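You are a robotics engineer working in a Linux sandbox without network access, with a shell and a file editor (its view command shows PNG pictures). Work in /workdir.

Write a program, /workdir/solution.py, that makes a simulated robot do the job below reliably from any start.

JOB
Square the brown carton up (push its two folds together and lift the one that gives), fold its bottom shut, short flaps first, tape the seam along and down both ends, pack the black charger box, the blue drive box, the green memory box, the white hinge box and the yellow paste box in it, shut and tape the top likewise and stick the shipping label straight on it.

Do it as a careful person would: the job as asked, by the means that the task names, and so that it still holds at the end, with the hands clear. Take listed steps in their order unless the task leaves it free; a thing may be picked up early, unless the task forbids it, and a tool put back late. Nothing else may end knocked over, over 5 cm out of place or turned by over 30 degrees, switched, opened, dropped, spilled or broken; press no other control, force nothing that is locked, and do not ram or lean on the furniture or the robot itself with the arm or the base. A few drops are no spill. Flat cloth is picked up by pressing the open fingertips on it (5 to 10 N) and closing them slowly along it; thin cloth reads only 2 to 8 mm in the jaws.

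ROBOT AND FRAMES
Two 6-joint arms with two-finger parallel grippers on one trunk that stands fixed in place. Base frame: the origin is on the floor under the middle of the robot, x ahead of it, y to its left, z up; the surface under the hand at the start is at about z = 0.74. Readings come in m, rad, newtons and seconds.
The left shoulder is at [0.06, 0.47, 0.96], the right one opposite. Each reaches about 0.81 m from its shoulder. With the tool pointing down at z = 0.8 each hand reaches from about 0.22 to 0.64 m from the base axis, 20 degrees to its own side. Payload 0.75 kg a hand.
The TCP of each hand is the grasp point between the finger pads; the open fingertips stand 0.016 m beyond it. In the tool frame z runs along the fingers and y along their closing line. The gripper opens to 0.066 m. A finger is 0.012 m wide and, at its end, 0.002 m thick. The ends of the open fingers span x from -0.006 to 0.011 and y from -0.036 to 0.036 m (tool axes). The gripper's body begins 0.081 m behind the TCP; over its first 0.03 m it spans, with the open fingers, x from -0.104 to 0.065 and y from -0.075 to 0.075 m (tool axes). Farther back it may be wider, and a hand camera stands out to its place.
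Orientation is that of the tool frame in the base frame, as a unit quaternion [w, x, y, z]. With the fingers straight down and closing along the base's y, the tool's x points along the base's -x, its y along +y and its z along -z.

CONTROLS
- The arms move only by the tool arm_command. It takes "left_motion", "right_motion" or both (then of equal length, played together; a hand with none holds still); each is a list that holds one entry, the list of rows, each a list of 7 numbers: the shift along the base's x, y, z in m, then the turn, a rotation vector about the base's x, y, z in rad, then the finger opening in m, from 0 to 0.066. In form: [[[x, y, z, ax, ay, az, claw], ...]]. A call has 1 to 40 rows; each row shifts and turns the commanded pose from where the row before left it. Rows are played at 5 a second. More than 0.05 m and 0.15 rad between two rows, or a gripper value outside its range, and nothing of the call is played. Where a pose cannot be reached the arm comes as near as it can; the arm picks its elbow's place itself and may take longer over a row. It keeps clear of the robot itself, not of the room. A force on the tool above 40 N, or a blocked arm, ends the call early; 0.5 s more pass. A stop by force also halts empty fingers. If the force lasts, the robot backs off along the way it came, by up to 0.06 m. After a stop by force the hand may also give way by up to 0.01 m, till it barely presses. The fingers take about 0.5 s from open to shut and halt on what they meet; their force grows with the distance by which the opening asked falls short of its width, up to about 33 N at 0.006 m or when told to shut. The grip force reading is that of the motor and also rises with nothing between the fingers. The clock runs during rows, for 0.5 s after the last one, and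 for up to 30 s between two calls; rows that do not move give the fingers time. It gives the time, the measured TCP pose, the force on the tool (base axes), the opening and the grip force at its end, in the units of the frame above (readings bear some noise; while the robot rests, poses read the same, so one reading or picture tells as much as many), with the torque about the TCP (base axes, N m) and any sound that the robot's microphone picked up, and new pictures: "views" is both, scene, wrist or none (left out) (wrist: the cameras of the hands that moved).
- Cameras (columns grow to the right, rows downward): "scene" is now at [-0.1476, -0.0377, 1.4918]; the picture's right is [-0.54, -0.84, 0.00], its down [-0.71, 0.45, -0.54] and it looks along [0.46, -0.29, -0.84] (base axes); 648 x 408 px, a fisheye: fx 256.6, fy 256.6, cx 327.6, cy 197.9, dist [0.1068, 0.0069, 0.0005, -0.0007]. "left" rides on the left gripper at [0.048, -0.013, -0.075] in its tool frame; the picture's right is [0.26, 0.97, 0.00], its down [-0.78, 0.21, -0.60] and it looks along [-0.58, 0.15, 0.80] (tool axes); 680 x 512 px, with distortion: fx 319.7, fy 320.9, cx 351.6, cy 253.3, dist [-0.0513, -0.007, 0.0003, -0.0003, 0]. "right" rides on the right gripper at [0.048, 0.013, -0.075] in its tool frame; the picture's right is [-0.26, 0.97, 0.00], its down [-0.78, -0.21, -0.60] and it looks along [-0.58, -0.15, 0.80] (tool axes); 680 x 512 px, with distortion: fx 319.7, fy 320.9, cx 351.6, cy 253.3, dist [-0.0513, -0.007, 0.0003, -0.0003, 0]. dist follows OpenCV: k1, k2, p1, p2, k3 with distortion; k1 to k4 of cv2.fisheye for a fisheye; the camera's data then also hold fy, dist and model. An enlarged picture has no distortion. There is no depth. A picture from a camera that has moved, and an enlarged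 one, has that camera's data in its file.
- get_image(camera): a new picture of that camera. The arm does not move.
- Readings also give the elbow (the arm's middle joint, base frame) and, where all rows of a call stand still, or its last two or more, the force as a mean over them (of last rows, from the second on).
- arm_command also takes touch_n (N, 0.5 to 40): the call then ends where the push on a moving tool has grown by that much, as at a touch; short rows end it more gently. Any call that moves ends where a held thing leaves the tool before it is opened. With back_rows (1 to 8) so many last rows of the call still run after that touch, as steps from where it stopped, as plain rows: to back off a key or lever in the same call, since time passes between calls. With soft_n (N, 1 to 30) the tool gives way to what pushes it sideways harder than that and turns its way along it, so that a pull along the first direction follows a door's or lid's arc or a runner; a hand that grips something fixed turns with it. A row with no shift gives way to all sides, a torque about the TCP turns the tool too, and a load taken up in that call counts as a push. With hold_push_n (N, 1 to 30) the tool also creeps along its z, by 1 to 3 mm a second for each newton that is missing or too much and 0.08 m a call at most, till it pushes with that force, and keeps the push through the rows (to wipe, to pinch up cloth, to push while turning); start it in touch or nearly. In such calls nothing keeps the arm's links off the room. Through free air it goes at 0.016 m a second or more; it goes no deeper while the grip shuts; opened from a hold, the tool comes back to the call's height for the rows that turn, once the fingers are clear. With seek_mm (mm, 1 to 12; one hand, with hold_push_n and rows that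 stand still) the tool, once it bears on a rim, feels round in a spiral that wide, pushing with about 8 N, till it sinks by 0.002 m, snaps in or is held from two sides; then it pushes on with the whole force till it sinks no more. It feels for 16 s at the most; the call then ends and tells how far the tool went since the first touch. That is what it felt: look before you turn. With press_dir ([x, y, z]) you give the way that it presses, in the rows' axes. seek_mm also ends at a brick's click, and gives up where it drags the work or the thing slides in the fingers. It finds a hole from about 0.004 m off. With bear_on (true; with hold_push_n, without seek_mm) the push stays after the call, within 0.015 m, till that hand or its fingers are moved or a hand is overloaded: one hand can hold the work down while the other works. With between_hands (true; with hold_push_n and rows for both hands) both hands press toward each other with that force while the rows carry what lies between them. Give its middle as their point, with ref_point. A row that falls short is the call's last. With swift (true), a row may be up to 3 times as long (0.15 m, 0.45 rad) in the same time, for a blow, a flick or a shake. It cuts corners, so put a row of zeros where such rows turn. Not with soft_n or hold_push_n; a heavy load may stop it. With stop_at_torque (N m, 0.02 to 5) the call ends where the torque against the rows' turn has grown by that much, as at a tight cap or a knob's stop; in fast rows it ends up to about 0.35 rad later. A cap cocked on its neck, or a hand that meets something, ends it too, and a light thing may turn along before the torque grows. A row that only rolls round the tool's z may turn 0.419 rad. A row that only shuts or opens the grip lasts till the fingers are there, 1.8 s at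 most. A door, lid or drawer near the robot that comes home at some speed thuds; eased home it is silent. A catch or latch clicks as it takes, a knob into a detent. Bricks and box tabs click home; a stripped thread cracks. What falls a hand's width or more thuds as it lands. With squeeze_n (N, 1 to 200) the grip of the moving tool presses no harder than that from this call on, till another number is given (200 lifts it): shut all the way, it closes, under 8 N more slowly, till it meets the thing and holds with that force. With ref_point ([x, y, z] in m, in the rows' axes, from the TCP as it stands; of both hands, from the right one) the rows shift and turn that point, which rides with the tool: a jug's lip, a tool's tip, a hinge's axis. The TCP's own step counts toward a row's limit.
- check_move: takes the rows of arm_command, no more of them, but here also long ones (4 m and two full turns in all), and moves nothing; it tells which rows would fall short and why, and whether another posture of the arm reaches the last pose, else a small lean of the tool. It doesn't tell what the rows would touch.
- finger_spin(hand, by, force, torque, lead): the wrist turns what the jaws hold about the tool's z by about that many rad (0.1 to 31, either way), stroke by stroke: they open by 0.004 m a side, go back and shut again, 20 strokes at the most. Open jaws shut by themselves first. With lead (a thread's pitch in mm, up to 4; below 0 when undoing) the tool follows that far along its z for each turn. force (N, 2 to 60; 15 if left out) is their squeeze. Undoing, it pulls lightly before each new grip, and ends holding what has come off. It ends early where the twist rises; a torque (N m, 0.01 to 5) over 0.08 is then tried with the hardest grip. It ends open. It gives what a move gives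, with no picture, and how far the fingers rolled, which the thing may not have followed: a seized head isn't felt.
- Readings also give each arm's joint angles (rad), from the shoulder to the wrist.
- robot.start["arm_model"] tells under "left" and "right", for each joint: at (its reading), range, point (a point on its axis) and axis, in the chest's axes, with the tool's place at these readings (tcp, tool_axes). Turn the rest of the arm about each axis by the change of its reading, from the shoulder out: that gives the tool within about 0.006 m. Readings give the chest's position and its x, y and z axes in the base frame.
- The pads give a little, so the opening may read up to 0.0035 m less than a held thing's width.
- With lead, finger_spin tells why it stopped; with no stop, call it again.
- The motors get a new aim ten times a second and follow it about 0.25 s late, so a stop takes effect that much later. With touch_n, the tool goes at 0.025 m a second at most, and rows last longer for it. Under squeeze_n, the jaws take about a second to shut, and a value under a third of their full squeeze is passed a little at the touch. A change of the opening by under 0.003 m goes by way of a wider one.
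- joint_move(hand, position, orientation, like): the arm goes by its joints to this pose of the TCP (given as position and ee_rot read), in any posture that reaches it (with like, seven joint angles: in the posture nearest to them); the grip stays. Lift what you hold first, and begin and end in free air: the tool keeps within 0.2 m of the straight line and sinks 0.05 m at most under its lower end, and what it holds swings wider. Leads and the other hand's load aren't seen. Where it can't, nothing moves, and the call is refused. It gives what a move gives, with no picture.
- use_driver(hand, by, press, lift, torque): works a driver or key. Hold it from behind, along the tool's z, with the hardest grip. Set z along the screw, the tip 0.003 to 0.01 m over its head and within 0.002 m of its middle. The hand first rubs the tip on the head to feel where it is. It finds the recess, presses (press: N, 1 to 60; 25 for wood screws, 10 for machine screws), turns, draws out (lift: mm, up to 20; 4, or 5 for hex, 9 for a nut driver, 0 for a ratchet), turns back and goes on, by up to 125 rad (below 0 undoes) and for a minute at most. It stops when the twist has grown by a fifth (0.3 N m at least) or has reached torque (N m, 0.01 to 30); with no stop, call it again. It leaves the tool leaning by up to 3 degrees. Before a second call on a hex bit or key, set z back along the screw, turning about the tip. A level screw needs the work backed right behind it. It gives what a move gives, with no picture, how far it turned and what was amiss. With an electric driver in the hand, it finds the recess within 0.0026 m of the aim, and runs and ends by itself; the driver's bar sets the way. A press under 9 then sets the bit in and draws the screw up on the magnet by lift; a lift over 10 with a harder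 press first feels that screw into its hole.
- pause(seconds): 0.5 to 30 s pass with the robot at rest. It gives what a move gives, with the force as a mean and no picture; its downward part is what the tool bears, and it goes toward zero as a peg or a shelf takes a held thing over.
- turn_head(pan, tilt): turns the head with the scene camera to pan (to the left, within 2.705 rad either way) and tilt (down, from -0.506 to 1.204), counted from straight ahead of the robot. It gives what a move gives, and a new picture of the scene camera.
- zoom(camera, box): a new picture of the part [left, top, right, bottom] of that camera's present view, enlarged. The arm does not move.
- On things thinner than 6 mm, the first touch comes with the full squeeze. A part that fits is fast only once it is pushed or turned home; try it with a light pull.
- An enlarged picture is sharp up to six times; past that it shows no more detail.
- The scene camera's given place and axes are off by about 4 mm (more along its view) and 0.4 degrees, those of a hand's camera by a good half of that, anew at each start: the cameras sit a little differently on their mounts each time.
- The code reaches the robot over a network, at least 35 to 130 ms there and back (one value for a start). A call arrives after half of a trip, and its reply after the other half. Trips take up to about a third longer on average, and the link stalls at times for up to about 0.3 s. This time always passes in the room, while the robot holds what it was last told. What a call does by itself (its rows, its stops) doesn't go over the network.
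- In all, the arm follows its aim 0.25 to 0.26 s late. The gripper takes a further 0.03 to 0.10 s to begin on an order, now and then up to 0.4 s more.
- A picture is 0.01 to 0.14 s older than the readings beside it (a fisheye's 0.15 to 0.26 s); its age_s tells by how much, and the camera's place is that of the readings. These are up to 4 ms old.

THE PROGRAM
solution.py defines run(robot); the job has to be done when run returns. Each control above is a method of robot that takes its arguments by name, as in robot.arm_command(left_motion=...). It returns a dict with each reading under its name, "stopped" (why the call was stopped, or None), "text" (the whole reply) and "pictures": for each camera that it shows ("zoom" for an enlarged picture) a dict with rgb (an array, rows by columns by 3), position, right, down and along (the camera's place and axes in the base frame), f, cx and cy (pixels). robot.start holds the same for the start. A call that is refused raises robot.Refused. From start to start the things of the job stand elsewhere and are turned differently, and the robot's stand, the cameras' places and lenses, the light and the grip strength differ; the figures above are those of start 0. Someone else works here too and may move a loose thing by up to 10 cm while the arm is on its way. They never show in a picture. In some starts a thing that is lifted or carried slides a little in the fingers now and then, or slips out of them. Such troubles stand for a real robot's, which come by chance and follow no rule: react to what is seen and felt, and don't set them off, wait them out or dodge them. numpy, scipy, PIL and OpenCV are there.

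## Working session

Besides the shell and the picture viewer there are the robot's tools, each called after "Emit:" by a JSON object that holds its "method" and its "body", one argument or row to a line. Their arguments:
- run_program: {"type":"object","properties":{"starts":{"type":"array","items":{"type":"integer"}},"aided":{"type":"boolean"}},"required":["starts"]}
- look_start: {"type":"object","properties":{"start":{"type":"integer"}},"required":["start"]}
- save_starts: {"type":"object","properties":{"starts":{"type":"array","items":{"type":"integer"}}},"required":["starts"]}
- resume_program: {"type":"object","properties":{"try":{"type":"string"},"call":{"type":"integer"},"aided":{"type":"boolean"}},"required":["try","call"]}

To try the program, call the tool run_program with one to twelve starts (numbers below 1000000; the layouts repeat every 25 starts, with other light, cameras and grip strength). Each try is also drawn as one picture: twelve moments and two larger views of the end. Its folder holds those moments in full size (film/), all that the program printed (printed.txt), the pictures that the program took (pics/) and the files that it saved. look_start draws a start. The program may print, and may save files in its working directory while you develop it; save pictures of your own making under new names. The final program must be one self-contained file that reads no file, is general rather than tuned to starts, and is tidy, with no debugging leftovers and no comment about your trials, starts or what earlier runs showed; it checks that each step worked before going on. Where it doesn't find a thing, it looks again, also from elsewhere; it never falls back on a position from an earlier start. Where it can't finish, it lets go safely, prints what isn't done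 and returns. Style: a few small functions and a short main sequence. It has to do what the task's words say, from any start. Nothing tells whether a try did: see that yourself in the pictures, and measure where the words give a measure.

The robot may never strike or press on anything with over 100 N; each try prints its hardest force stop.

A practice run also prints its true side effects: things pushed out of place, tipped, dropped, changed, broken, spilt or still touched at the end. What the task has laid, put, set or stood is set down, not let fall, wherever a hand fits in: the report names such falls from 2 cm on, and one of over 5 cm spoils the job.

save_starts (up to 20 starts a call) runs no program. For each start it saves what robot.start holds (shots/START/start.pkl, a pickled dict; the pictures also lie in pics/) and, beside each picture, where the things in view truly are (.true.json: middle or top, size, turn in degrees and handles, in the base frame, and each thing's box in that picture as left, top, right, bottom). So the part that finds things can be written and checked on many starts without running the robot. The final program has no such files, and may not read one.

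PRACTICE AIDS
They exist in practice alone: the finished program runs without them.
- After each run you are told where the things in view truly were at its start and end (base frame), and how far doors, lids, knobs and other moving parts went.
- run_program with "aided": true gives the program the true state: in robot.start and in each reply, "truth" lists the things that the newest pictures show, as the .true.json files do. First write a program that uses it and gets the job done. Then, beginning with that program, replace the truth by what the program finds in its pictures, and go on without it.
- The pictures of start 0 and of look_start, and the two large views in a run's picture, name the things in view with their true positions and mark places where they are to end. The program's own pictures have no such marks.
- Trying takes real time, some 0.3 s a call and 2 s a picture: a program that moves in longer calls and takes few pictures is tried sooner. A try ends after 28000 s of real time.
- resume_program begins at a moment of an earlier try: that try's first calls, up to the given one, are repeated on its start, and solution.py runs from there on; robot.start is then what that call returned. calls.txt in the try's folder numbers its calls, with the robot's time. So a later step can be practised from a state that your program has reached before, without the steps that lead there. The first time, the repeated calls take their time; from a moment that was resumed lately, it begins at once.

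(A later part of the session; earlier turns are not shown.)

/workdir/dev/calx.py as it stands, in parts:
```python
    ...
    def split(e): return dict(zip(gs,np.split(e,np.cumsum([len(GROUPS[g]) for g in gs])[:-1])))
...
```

View /workdir/tmp/a.png

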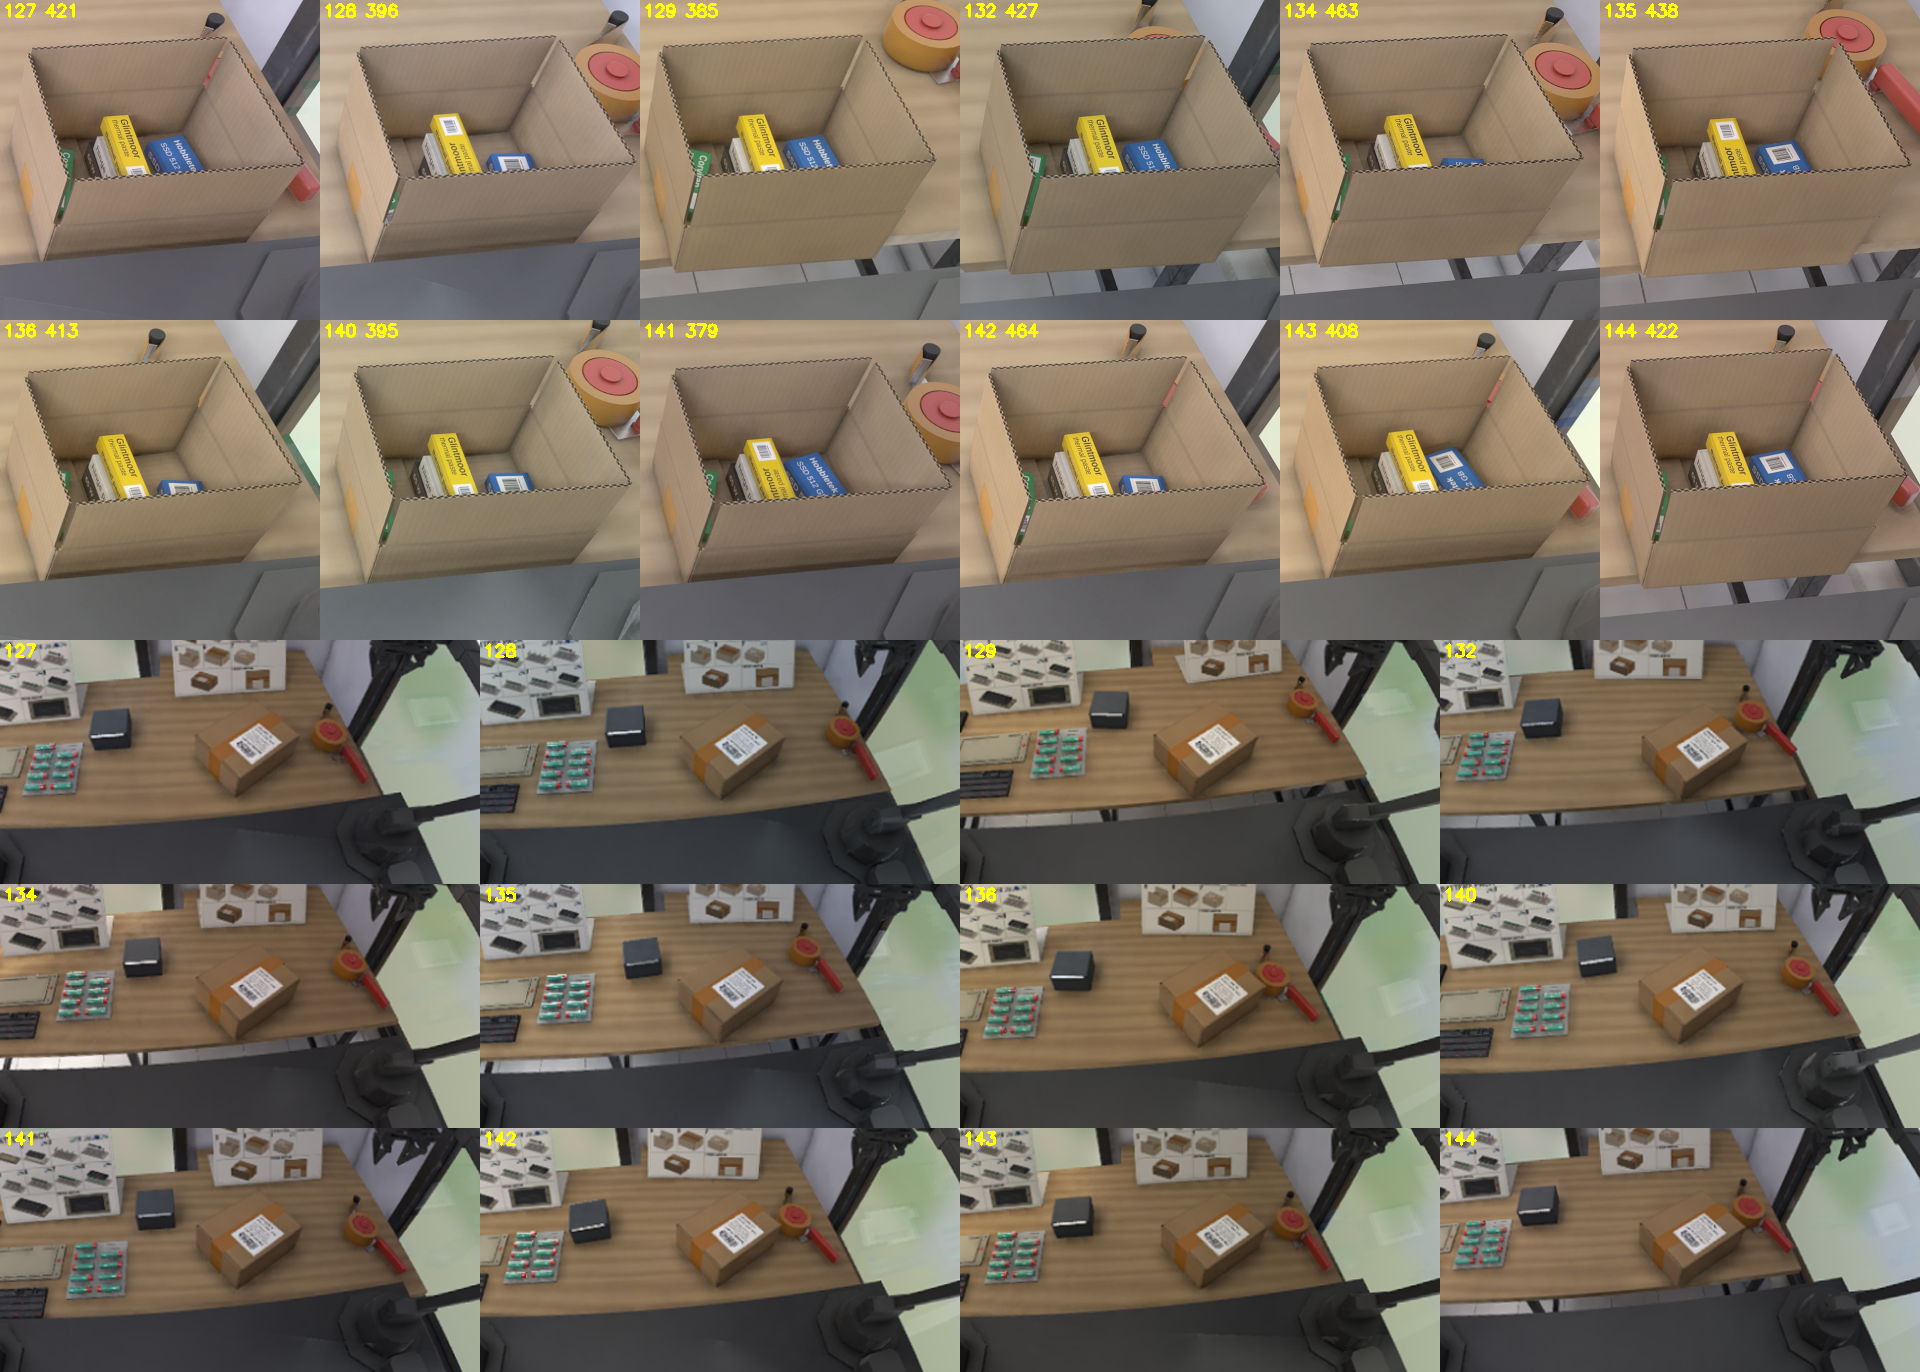

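```bash
cd /workdir && for s in 128 141 144 134 140; do echo == $s; grep -v -E "^[0-9]+ [0-9.]+ s (zoom|arm_command|get_image|turn_head|pause|joint_move)$" runs/079_start$s/calls.txt | cut -c1-250 | head; done; cat > tmp/w5.py <<'E'
import glob,cv2,numpy as np,sys,os
rows=[]
for spec in sys.argv[2:]:
    s,a,b=spec.split(':')
    for f in sorted(glob.glob(f'/workdir/runs/{sys.argv[1]}_start{s}/pics/*.png')):
        n=int(os.path.basename(f)[:3])
        if int(a)<=n<=int(b) and f.endswith(('left.png','right.png')):
            im=cv2.resize(cv2.imread(f),(190,143),interpolation=cv2.INTER_AREA); cv2.putText(im,s+' '+os.path.basename(f)[:5],(3,14),0,.45,(0,255,255),1); rows.append(im)
    while len(rows)%10: rows.append(0*rows[0])
cv2.imwrite('/workdir/tmp/a.png',np.vstack([np.hstack(rows[k:k+10]) for k in range(0,len(rows),10)]))
E
python3 tmp/w5.py 079 128:270:390 141:260:375 144:265:420
```

```text
== 128
== 141
== 144
== 134
== 140
```

View /workdir/tmp/a.png

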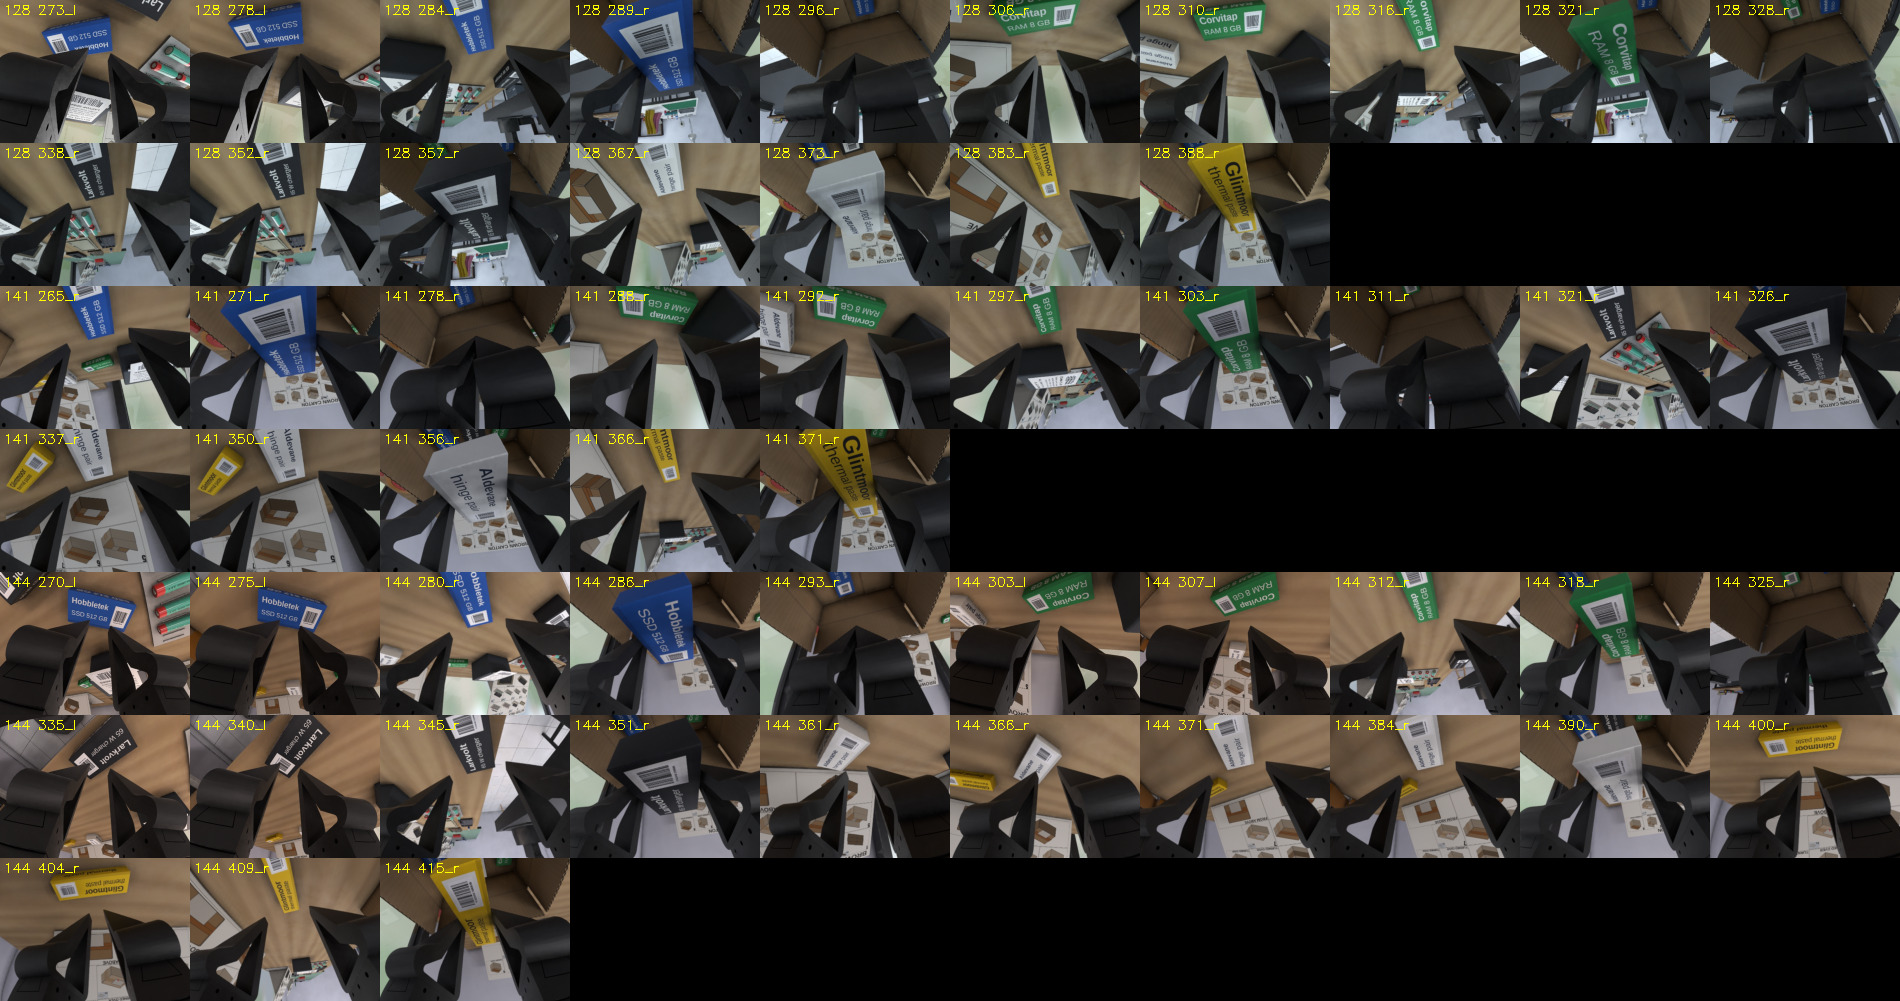

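```bash
cd /workdir && cat > tmp/w6.py <<'E'
import glob,cv2,numpy as np,sys,os
rows=[]
for spec in sys.argv[2:]:
    s,a,b=spec.split(':')
    for f in sorted(glob.glob(f'/workdir/runs/{sys.argv[1]}_start{s}/pics/*.png')):
        n=int(os.path.basename(f)[:3])
        if int(a)<=n<=int(b):
            im=cv2.resize(cv2.imread(f),(190,150),interpolation=cv2.INTER_AREA); cv2.putText(im,s+' '+os.path.basename(f)[:5],(3,14),0,.45,(0,255,255),1); rows.append(im)
    while len(rows)%10: rows.append(0*rows[0])
cv2.imwrite('/workdir/tmp/b.png',np.vstack([np.hstack(rows[k:k+10]) for k in range(0,len(rows),10)]))
E
python3 tmp/w5.py 079 134:40:640 140:120:240 140:470:545; grep -n "did not come along" -B32 solution.py | grep -v '^--' | tail -90; grep -n "def put_gun_back" -A45 solution.py
```

```text
1597-    quarters = tumbles - carton.tumbles
1598-    arrived = lambda spot: Carton(spot, tumbles) if quarters else carton.but(frame=spot)
1599-    park(rig, *rig.arms)
1600-    locate(rig, "carton")
1601-
1602-    def plans_for(spot):
1603-        yield from plan_clasp(rig, carton, spot, quarters)
1604-        yield from plans_there(rig, arrived(spot))
1605-
1606-    spots = [spot for spot in spots if inside_zone(rig, place(spot, block(0, BODY))).min() > -0.02]
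1607-    try:
1608-        spot = make_room(rig, spots, plans_for, 0.04 * quarters)
1609-    except Failed:
1610-        if not quarters:
1611-            raise
1612-        with contextlib.suppress(Failed):
1613-            move_carton(rig, carton, carton.tumbles, tumbling_spots() + work_spots(), plan_tumble)
1614-        spot = make_room(rig, spots, plans_for)
1615-    plans, expected = approach(rig, "carton", list(plan_clasp(rig, carton, spot, quarters))[1:], close=False), arrived(spot)
1616-    try:
1617-        for part, speed in ((np.s_[1:2], 0.15), (np.s_[2:4], 0.04), (np.s_[4:-4], 0.06 + 0.08 * quarters),
1618-                            (np.s_[-4:-2], 0.04), (np.s_[-2:], 0.1)):
1619-            rig.play(plans, part, speed=speed)
1620-        rig.world["carton"] = expected
1621-    except Failed:
1622-        back_off(rig)
1623-    park(rig, *rig.arms)
1624-    found = find_carton(rig, expected, carton)
1625-    if not quarters:
1626-        carton.frame, rig.world["carton"] = found.frame, carton
1627-    if found.tumbles != tumbles or not quarters and np.linalg.norm(gap(spot, found.frame)[:2]) > 0.04:
1628-        rig.spurned += plans
1629:        raise Failed("the carton did not come along")
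2137:def put_gun_back(rig):
2138-    """Lay the gun where it belongs, and see that it lies there."""
2139-    arm, gun = rig.right, rig.gun
2140-    if not len(arm.carried):
2141-        take_gun(rig)
2142-    if arm.holds:
2143-        plan = plan_gun_return(rig, gun.home)
2144-        rig.enter(plan)
2145-        with contextlib.suppress(Failed):
2146-            rig.play([plan], np.s_[1:], speed=0.06, rest=2)
2147-    lose(rig, arm, "tape gun", gun, arm.hold if arm.pose[2, 3] > TABLE + 0.05 else GUN_GRASP)
2148-    rig.grip(arm, 0.045)
2149-    rig.move({arm: [shifted(arm.goal, 0.12 * Z)]})
2150-    park(rig, *rig.arms)
2151-    locate(rig, "tape gun")
2152-    gun.returned = gun.at_home
2153-    if not gun.returned:
2154-        raise Failed("the tape gun does not lie where it belongs")
2155-
2156-
2157-def plan_over(rig, arm, carton, run, opening, **options):
2158-    """A plan for work on the shut carton with the gun off the table."""
2159-    with rig.supposing({"carton": carton.but(flaps=CARD), "tape gun": None}):
2160-        return rig.plan(arm, run, opening, touch=("carton",), **options)
2161-
2162-
2163-def plan_roller(rig, carton, way, push=0 * Z, offset=0 * Z, **options):
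2164-    def aim_for(stop):
2165-        gun, force = gun_pose(carton.lid @ pose(offset), *stop), carton.lid[:3, :3] @ push
2166-        tool = gun @ rig.right.hold
2167-        roller, roll = place(gun, [ROLLER, ROLL]) - tool[:3, 3]
2168-        prying = (np.cross(roller, force) + np.cross(roll, GUN_WEIGHT * Z)) @ tool[:3, 2]
2169-        return Aim(tool @ level(0, 0, 0, PRYING * prying), None, force)
2170-
2171-    return plan_over(rig, rig.right, carton, lambda: map(aim_for, way), 0.022, beside=parked(rig.left), **options)
2172-
2173-
2174-def places_of(*strokes):
2175-    return [each for stroke in strokes for each in stroke.way + stroke.stops]
2176-
2177-
2178-def plan_hold_shut(rig, carton, beside):
2179-    """The left hand's open fingers come down on both long flaps."""
2180-    lid = carton.lid
2181-
2182-    def run(tilt, along):
```

View /workdir/tmp/a.png

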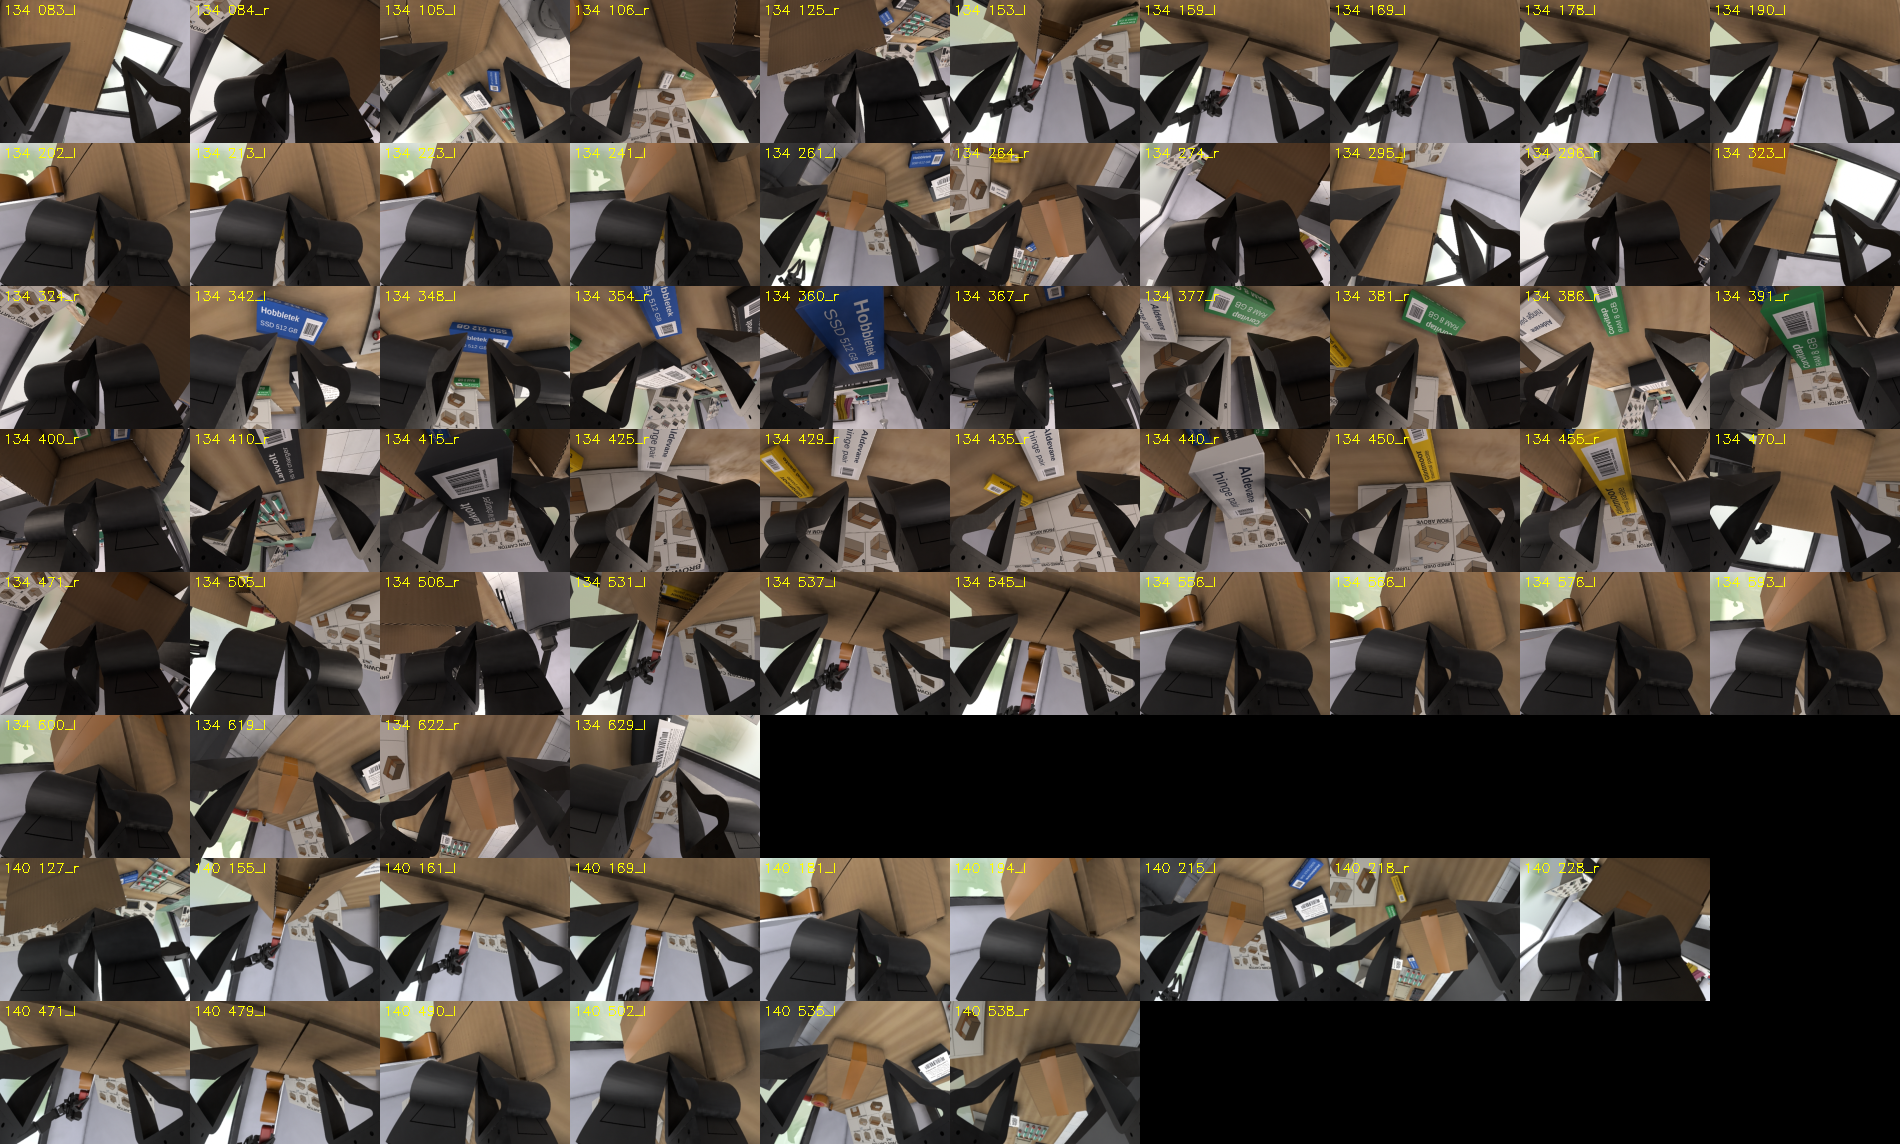

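```bash
cd /workdir && sed -i 's/(190,150)/(316,250)/; s/%10/%6/; s/k:k+10/k:k+6/; s/len(rows),10)/len(rows),6)/' tmp/w6.py && python3 tmp/w6.py 079 134:288:338 140:500:534; sed -n '500,535p' runs/079_start140/calls.txt >/dev/null; awk '$1>=455 && $1<=490 {printf "%s:%s:%s ",$1,$2,$4}' runs/079_start140/calls.txt; echo; awk '$1>=255 && $1<=300 {printf "%s:%s:%s ",$1,$2,$4}' runs/079_start134/calls.txt
```

```text
455:972.2:arm_command 456:973.4:arm_command 457:975.5:arm_command 458:980.5:arm_command 459:983.7:arm_command 460:992.8:arm_command 461:997.2:arm_command 462:998.6:arm_command 463:1000.0:arm_command 464:1004.4:arm_command 465:1011.7:arm_command 466:1011.8:zoom 467:1012.4:zoom 468:1020.0:arm_command 469:1020.1:zoom 470:1023.0:arm_command 471:1026.0:arm_command 472:1029.4:arm_command 473:1030.8:arm_command 474:1032.1:arm_command 475:1036.5:arm_command 476:1037.9:arm_command 477:1039.3:arm_command 478:1046.6:arm_command 479:1046.7:zoom 480:1046.8:zoom 481:1047.4:zoom 482:1051.9:arm_command 483:1052.0:get_image 484:1056.5:arm_command 485:1061.9:arm_command 486:1062.0:get_image 487:1067.4:arm_command 488:1067.5:zoom 489:1068.2:zoom 490:1068.3:zoom 
255:502.7:arm_command 256:510.3:arm_command 257:510.4:get_image 258:510.5:get_image 259:510.6:zoom 260:512.0:arm_command 261:513.8:arm_command 262:520.4:arm_command 263:521.2:joint_move 264:521.9:joint_move 265:522.7:joint_move 266:523.5:joint_move 267:525.1:arm_command 268:526.6:arm_command 269:528.2:arm_command 270:529.8:arm_command 271:534.8:arm_command 272:538.2:arm_command 273:539.5:joint_move 274:542.6:arm_command 275:542.7:zoom 276:544.0:zoom 277:548.8:arm_command 278:550.1:joint_move 279:553.5:arm_command 280:557.9:arm_command 281:559.1:joint_move 282:561.7:arm_command 283:561.8:get_image 284:561.9:get_image 285:562.0:zoom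 286:563.3:arm_command 287:565.1:arm_command 288:571.5:arm_command 289:573.7:arm_command 290:575.4:arm_command 291:577.2:arm_command 292:578.5:joint_move 293:582.9:arm_command 294:586.7:arm_command 295:588.0:joint_move 296:592.1:arm_command 297:592.2:zoom 298:592.4:zoom 299:592.6:zoom 300:596.7:arm_command 
```

View /workdir/tmp/b.png

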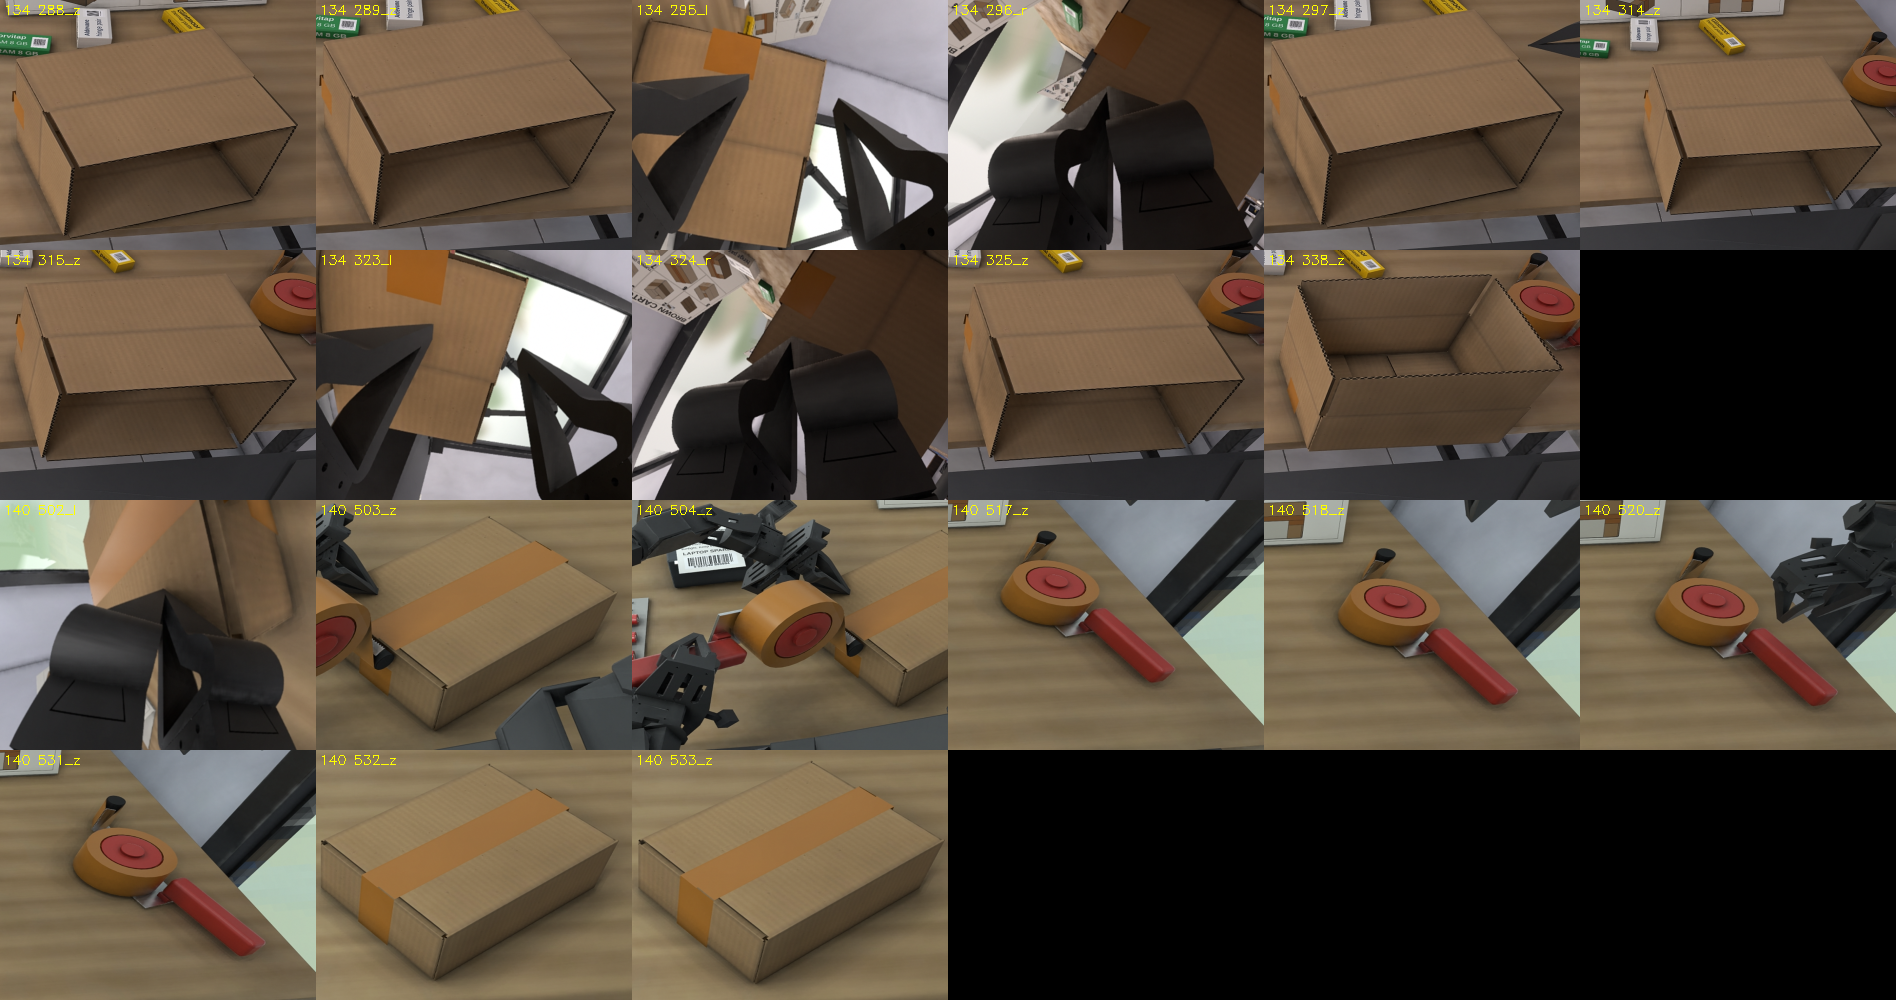

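Emit:
{"method": "run_program", "body": {
  "starts": [5000,7301,12005,20906,33308,41012,58113,64414,77720,81121,93322,104524]
}}

```text
start 5000: the program ran to its end; ended at 1126 s after 505 calls; force stops 0; side effects: none; picture: runs/080_start5000/film.png
truly, at the start (base frame, m): brown carton middle [0.421, -0.201, 0.742], turned -77.0 degrees; black charger box middle [0.345, 0.061, 0.758], turned -62.0 degrees; brown carton inside top [0.377, -0.211, 0.833], turned -77.0 degrees; blue drive box middle [0.441, 0.104, 0.751], turned -88.0 degrees; green memory box middle [0.604, -0.156, 0.749], turned -75.0 degrees; white hinge box middle [0.648, -0.276, 0.754], turned -93.0 degrees; yellow paste box middle [0.691, -0.394, 0.751], turned 58.0 degrees; shipping label middle [0.535, 0.064, 0.815], turned -105.0 degrees; brown carton back bottom flap middle [0.366, -0.398, 0.752], turned to 0.0 degrees (shut 90.0, open 0.0); brown carton back wall middle [0.46, -0.377, 0.752], turned to 178.0 degrees (shut 90.0, open 0.0); brown carton back top flap middle [0.554, -0.356, 0.752], turned to 0.0 degrees (shut 90.0, open 0.0); brown carton front bottom flap middle [0.327, -0.222, 0.742], turned to 0.0 degrees (shut 90.0, open 0.0); brown carton left bottom flap middle [0.324, -0.192, 0.749], turned to 0.0 degrees (shut 90.0, open 0.0); brown carton left wall middle [0.414, -0.172, 0.749], turned to 2.0 degrees (shut 90.0, open 0.0); brown carton front top flap middle [0.515, -0.18, 0.742], turned to 0.0 degrees (shut 90.0, open 0.0); red tape gun middle [0.509, -0.593, 0.769], turned 17.0 degrees
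truly, at the end (base frame, m): brown carton middle [0.49, -0.171, 0.792], turned -59.0 degrees; shipping label middle [0.379, -0.23, 0.845], turned -149.0 degrees; brown carton right top flap middle [0.45, -0.284, 0.839], turned to 90.0 degrees (shut 90.0, open 0.0); brown carton back top flap middle [0.372, -0.243, 0.843], turned to 90.0 degrees (shut 90.0, open 0.0); grey pack shell middle [0.368, 0.54, 0.746], turned -90.0 degrees; brown carton right wall middle [0.474, -0.323, 0.792], turned to 89.4 degrees (shut 90.0, open 0.0); brown carton back wall middle [0.333, -0.267, 0.792], turned to 90.6 degrees (shut 90.0, open 0.0); lithium cell middle [0.396, 0.327, 0.755], turned -90.0 degrees; red tape gun middle [0.519, -0.599, 0.769], turned 16.0 degrees; lithium cell middle [0.434, 0.327, 0.755], turned -90.0 degrees; lithium cell middle [0.472, 0.327, 0.755], turned 90.0 degrees; brown carton front top flap middle [0.45, -0.194, 0.843], turned to 90.2 degrees (shut 90.0, open 0.0); lithium cell middle [0.51, 0.327, 0.755], turned 90.0 degrees; brown carton left top flap middle [0.373, -0.153, 0.839], turned to 90.0 degrees (shut 90.0, open 0.0); lithium cell middle [0.396, 0.243, 0.755], turned 90.0 degrees; cell cradle middle [0.47, 0.285, 0.744], turned -90.0 degrees
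truly, parts that move: brown carton back bottom flap turns from 90 (shut) to 0 (open) degrees: 0 at the start, 0 to 90.3 on the way, 90 at the end; brown carton back wall turns from 90 (shut) to 0 (open) degrees: 178 at the start, 45 to 178 on the way, 90.6 at the end; brown carton back top flap turns from 90 (shut) to 0 (open) degrees: 0 at the start, -0.2 to 90.3 on the way, 90 at the end; brown carton front bottom flap turns from 90 (shut) to 0 (open) degrees: 0 at the start, 0 to 90.3 on the way, 90 at the end; brown carton left bottom flap turns from 90 (shut) to 0 (open) degrees: 0 at the start, 0 to 146.8 on the way, 89.7 at the end; brown carton left wall turns from 90 (shut) to 0 (open) degrees: 2 at the start, 2 to 135 on the way, 89.4 at the end; brown carton front top flap turns from 90 (shut) to 0 (open) degrees: 0 at the start, -1 to 90.3 on the way, 90.2 at the end; brown carton left top flap turns from 90 (shut) to 0 (open) degrees: 0 at the start, 0 to 142.5 on the way, 90 at the end
The carton is packed, taped and labelled.

start 7301: the program ran to its end; ended at 1190 s after 592 calls; force stops 0; side effects: none; picture: runs/080_start7301/film.png
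truly, at the start (base frame, m): brown carton middle [0.41, -0.275, 0.742], turned -90.0 degrees; black charger box middle [0.295, -0.01, 0.758], turned -87.0 degrees; brown carton inside top [0.365, -0.275, 0.833], turned -90.0 degrees; blue drive box middle [0.393, -0.063, 0.751], turned -180.0 degrees; green memory box middle [0.623, -0.124, 0.749], turned 20.0 degrees; white hinge box middle [0.637, -0.216, 0.754], turned -154.0 degrees; yellow paste box middle [0.665, -0.328, 0.751], turned 94.0 degrees; shipping label middle [0.508, 0.0, 0.815], turned -90.0 degrees; lithium cell middle [0.346, 0.143, 0.755], turned 90.0 degrees; lithium cell middle [0.384, 0.143, 0.755], turned -90.0 degrees; brown carton left bottom flap middle [0.318, -0.245, 0.749], turned to 0.0 degrees (shut 90.0, open 0.0); lithium cell middle [0.422, 0.143, 0.755], turned -90.0 degrees; label feeder middle [0.531, 0.0, 0.777], turned -90.0 degrees; lithium cell middle [0.46, 0.143, 0.755], turned -90.0 degrees; brown carton left wall middle [0.41, -0.245, 0.749], turned to 2.0 degrees (shut 90.0, open 0.0); brown carton front bottom flap middle [0.314, -0.275, 0.742], turned to 0.0 degrees (shut 90.0, open 0.0)
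truly, at the end (base frame, m): brown carton middle [0.485, -0.167, 0.792], turned -59.0 degrees; shipping label middle [0.372, -0.226, 0.845], turned -149.0 degrees; brown carton right top flap middle [0.445, -0.28, 0.839], turned to 90.0 degrees (shut 90.0, open 0.0); grey pack shell middle [0.318, 0.44, 0.746], turned -90.0 degrees; brown carton back top flap middle [0.367, -0.239, 0.843], turned to 89.9 degrees (shut 90.0, open 0.0); brown carton right wall middle [0.468, -0.319, 0.792], turned to 89.4 degrees (shut 90.0, open 0.0); brown carton back wall middle [0.328, -0.262, 0.792], turned to 90.6 degrees (shut 90.0, open 0.0); red tape gun middle [0.418, -0.724, 0.769], turned 4.0 degrees; brown carton front top flap middle [0.445, -0.19, 0.843], turned to 90.2 degrees (shut 90.0, open 0.0); lithium cell middle [0.346, 0.227, 0.755], turned -90.0 degrees
truly, parts that move: brown carton left bottom flap turns from 90 (shut) to 0 (open) degrees: 0 at the start, 0 to 149.2 on the way, 89.7 at the end; brown carton left wall turns from 90 (shut) to 0 (open) degrees: 2 at the start, 2 to 135 on the way, 89.4 at the end; brown carton front bottom flap turns from 90 (shut) to 0 (open) degrees: 0 at the start, 0 to 90.3 on the way, 90 at the end; brown carton back bottom flap turns from 90 (shut) to 0 (open) degrees: 0 at the start, 0 to 90.3 on the way, 90 at the end; brown carton back wall turns from 90 (shut) to 0 (open) degrees: 178 at the start, 45 to 178 on the way, 90.6 at the end; brown carton left top flap turns from 90 (shut) to 0 (open) degrees: 0 at the start, 0 to 142.5 on the way, 90 at the end; brown carton front top flap turns from 90 (shut) to 0 (open) degrees: 0 at the start, -1.4 to 90.3 on the way, 90.2 at the end; brown carton back top flap turns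 from 90 (shut) to 0 (open) degrees: 0 at the start, -0.1 to 90.3 on the way, 89.9 at the end
The carton is packed, taped and labelled.

start 12005: the program ran to its end; ended at 1251 s after 582 calls; force stops 0; side effects: none; picture: runs/080_start12005/film.png
truly, at the start (base frame, m): brown carton middle [0.339, -0.131, 0.742], turned -66.0 degrees; black charger box middle [0.44, 0.222, 0.758], turned 34.0 degrees; brown carton inside top [0.299, -0.149, 0.833], turned -66.0 degrees; blue drive box middle [0.448, 0.085, 0.751], turned -2.0 degrees; green memory box middle [0.571, 0.033, 0.749], turned 18.0 degrees; white hinge box middle [0.628, -0.17, 0.754], turned 55.0 degrees; yellow paste box middle [0.643, -0.293, 0.751], turned 83.0 degrees; shipping label middle [0.576, 0.187, 0.815], turned -63.0 degrees; brown carton left top flap middle [0.411, -0.065, 0.749], turned to 0.0 degrees (shut 90.0, open 0.0); brown carton left wall middle [0.327, -0.103, 0.749], turned to 2.0 degrees (shut 90.0, open 0.0); brown carton front top flap middle [0.427, -0.091, 0.742], turned to 0.0 degrees (shut 90.0, open 0.0); brown carton back wall middle [0.414, -0.294, 0.752], turned to 178.0 degrees (shut 90.0, open 0.0); lithium cell middle [0.346, 0.343, 0.755], turned 90.0 degrees; brown carton back bottom flap middle [0.326, -0.334, 0.752], turned to 0.0 degrees (shut 90.0, open 0.0); lithium cell middle [0.384, 0.343, 0.755], turned -90.0 degrees; brown carton left bottom flap middle [0.243, -0.141, 0.749], turned to 0.0 degrees (shut 90.0, open 0.0)
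truly, at the end (base frame, m): brown carton middle [0.479, -0.174, 0.792], turned -61.0 degrees; shipping label middle [0.365, -0.231, 0.845], turned -150.0 degrees; brown carton right top flap middle [0.437, -0.287, 0.839], turned to 90.0 degrees (shut 90.0, open 0.0); lithium cell middle [0.346, 0.427, 0.755], turned -90.0 degrees; lithium cell middle [0.384, 0.427, 0.755], turned -90.0 degrees; lithium cell middle [0.422, 0.427, 0.755], turned 90.0 degrees; red tape gun middle [0.451, -0.472, 0.769], turned 16.0 degrees; brown carton back top flap middle [0.36, -0.244, 0.843], turned to 89.9 degrees (shut 90.0, open 0.0); lithium cell middle [0.46, 0.427, 0.755], turned 90.0 degrees; brown carton right wall middle [0.459, -0.327, 0.792], turned to 89.3 degrees (shut 90.0, open 0.0); lithium cell middle [0.346, 0.343, 0.755], turned 90.0 degrees; lithium cell middle [0.384, 0.343, 0.755], turned -90.0 degrees; grey pack shell middle [0.318, 0.64, 0.746], turned -90.0 degrees; cell cradle middle [0.42, 0.385, 0.744], turned -90.0 degrees; lithium cell middle [0.498, 0.427, 0.755], turned -90.0 degrees; lithium cell middle [0.422, 0.343, 0.755], turned -90.0 degrees
truly, parts that move: brown carton left top flap turns from 90 (shut) to 0 (open) degrees: 0 at the start, 0 to 142.5 on the way, 90 at the end; brown carton left wall turns from 90 (shut) to 0 (open) degrees: 2 at the start, 2 to 135 on the way, 89.3 at the end; brown carton front top flap turns from 90 (shut) to 0 (open) degrees: 0 at the start, -0.3 to 90.3 on the way, 90.2 at the end; brown carton back wall turns from 90 (shut) to 0 (open) degrees: 178 at the start, 45 to 178 on the way, 90.7 at the end; brown carton back bottom flap turns from 90 (shut) to 0 (open) degrees: 0 at the start, -1.5 to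 90.3 on the way, 90 at the end; brown carton left bottom flap turns from 90 (shut) to 0 (open) degrees: 0 at the start, 0 to 149.4 on the way, 89.7 at the end; brown carton back top flap turns from 90 (shut) to 0 (open) degrees: 0 at the start, -0.2 to 90.3 on the way, 89.9 at the end; brown carton front bottom flap turns from 90 (shut) to 0 (open) degrees: 0 at the start, -0.9 to 90.3 on the way, 90 at the end
The carton is packed, taped and labelled.

start 20906: the program ran to its end; ended at 1188 s after 552 calls; force stops 0; side effects: none; picture: runs/080_start20906/film.png
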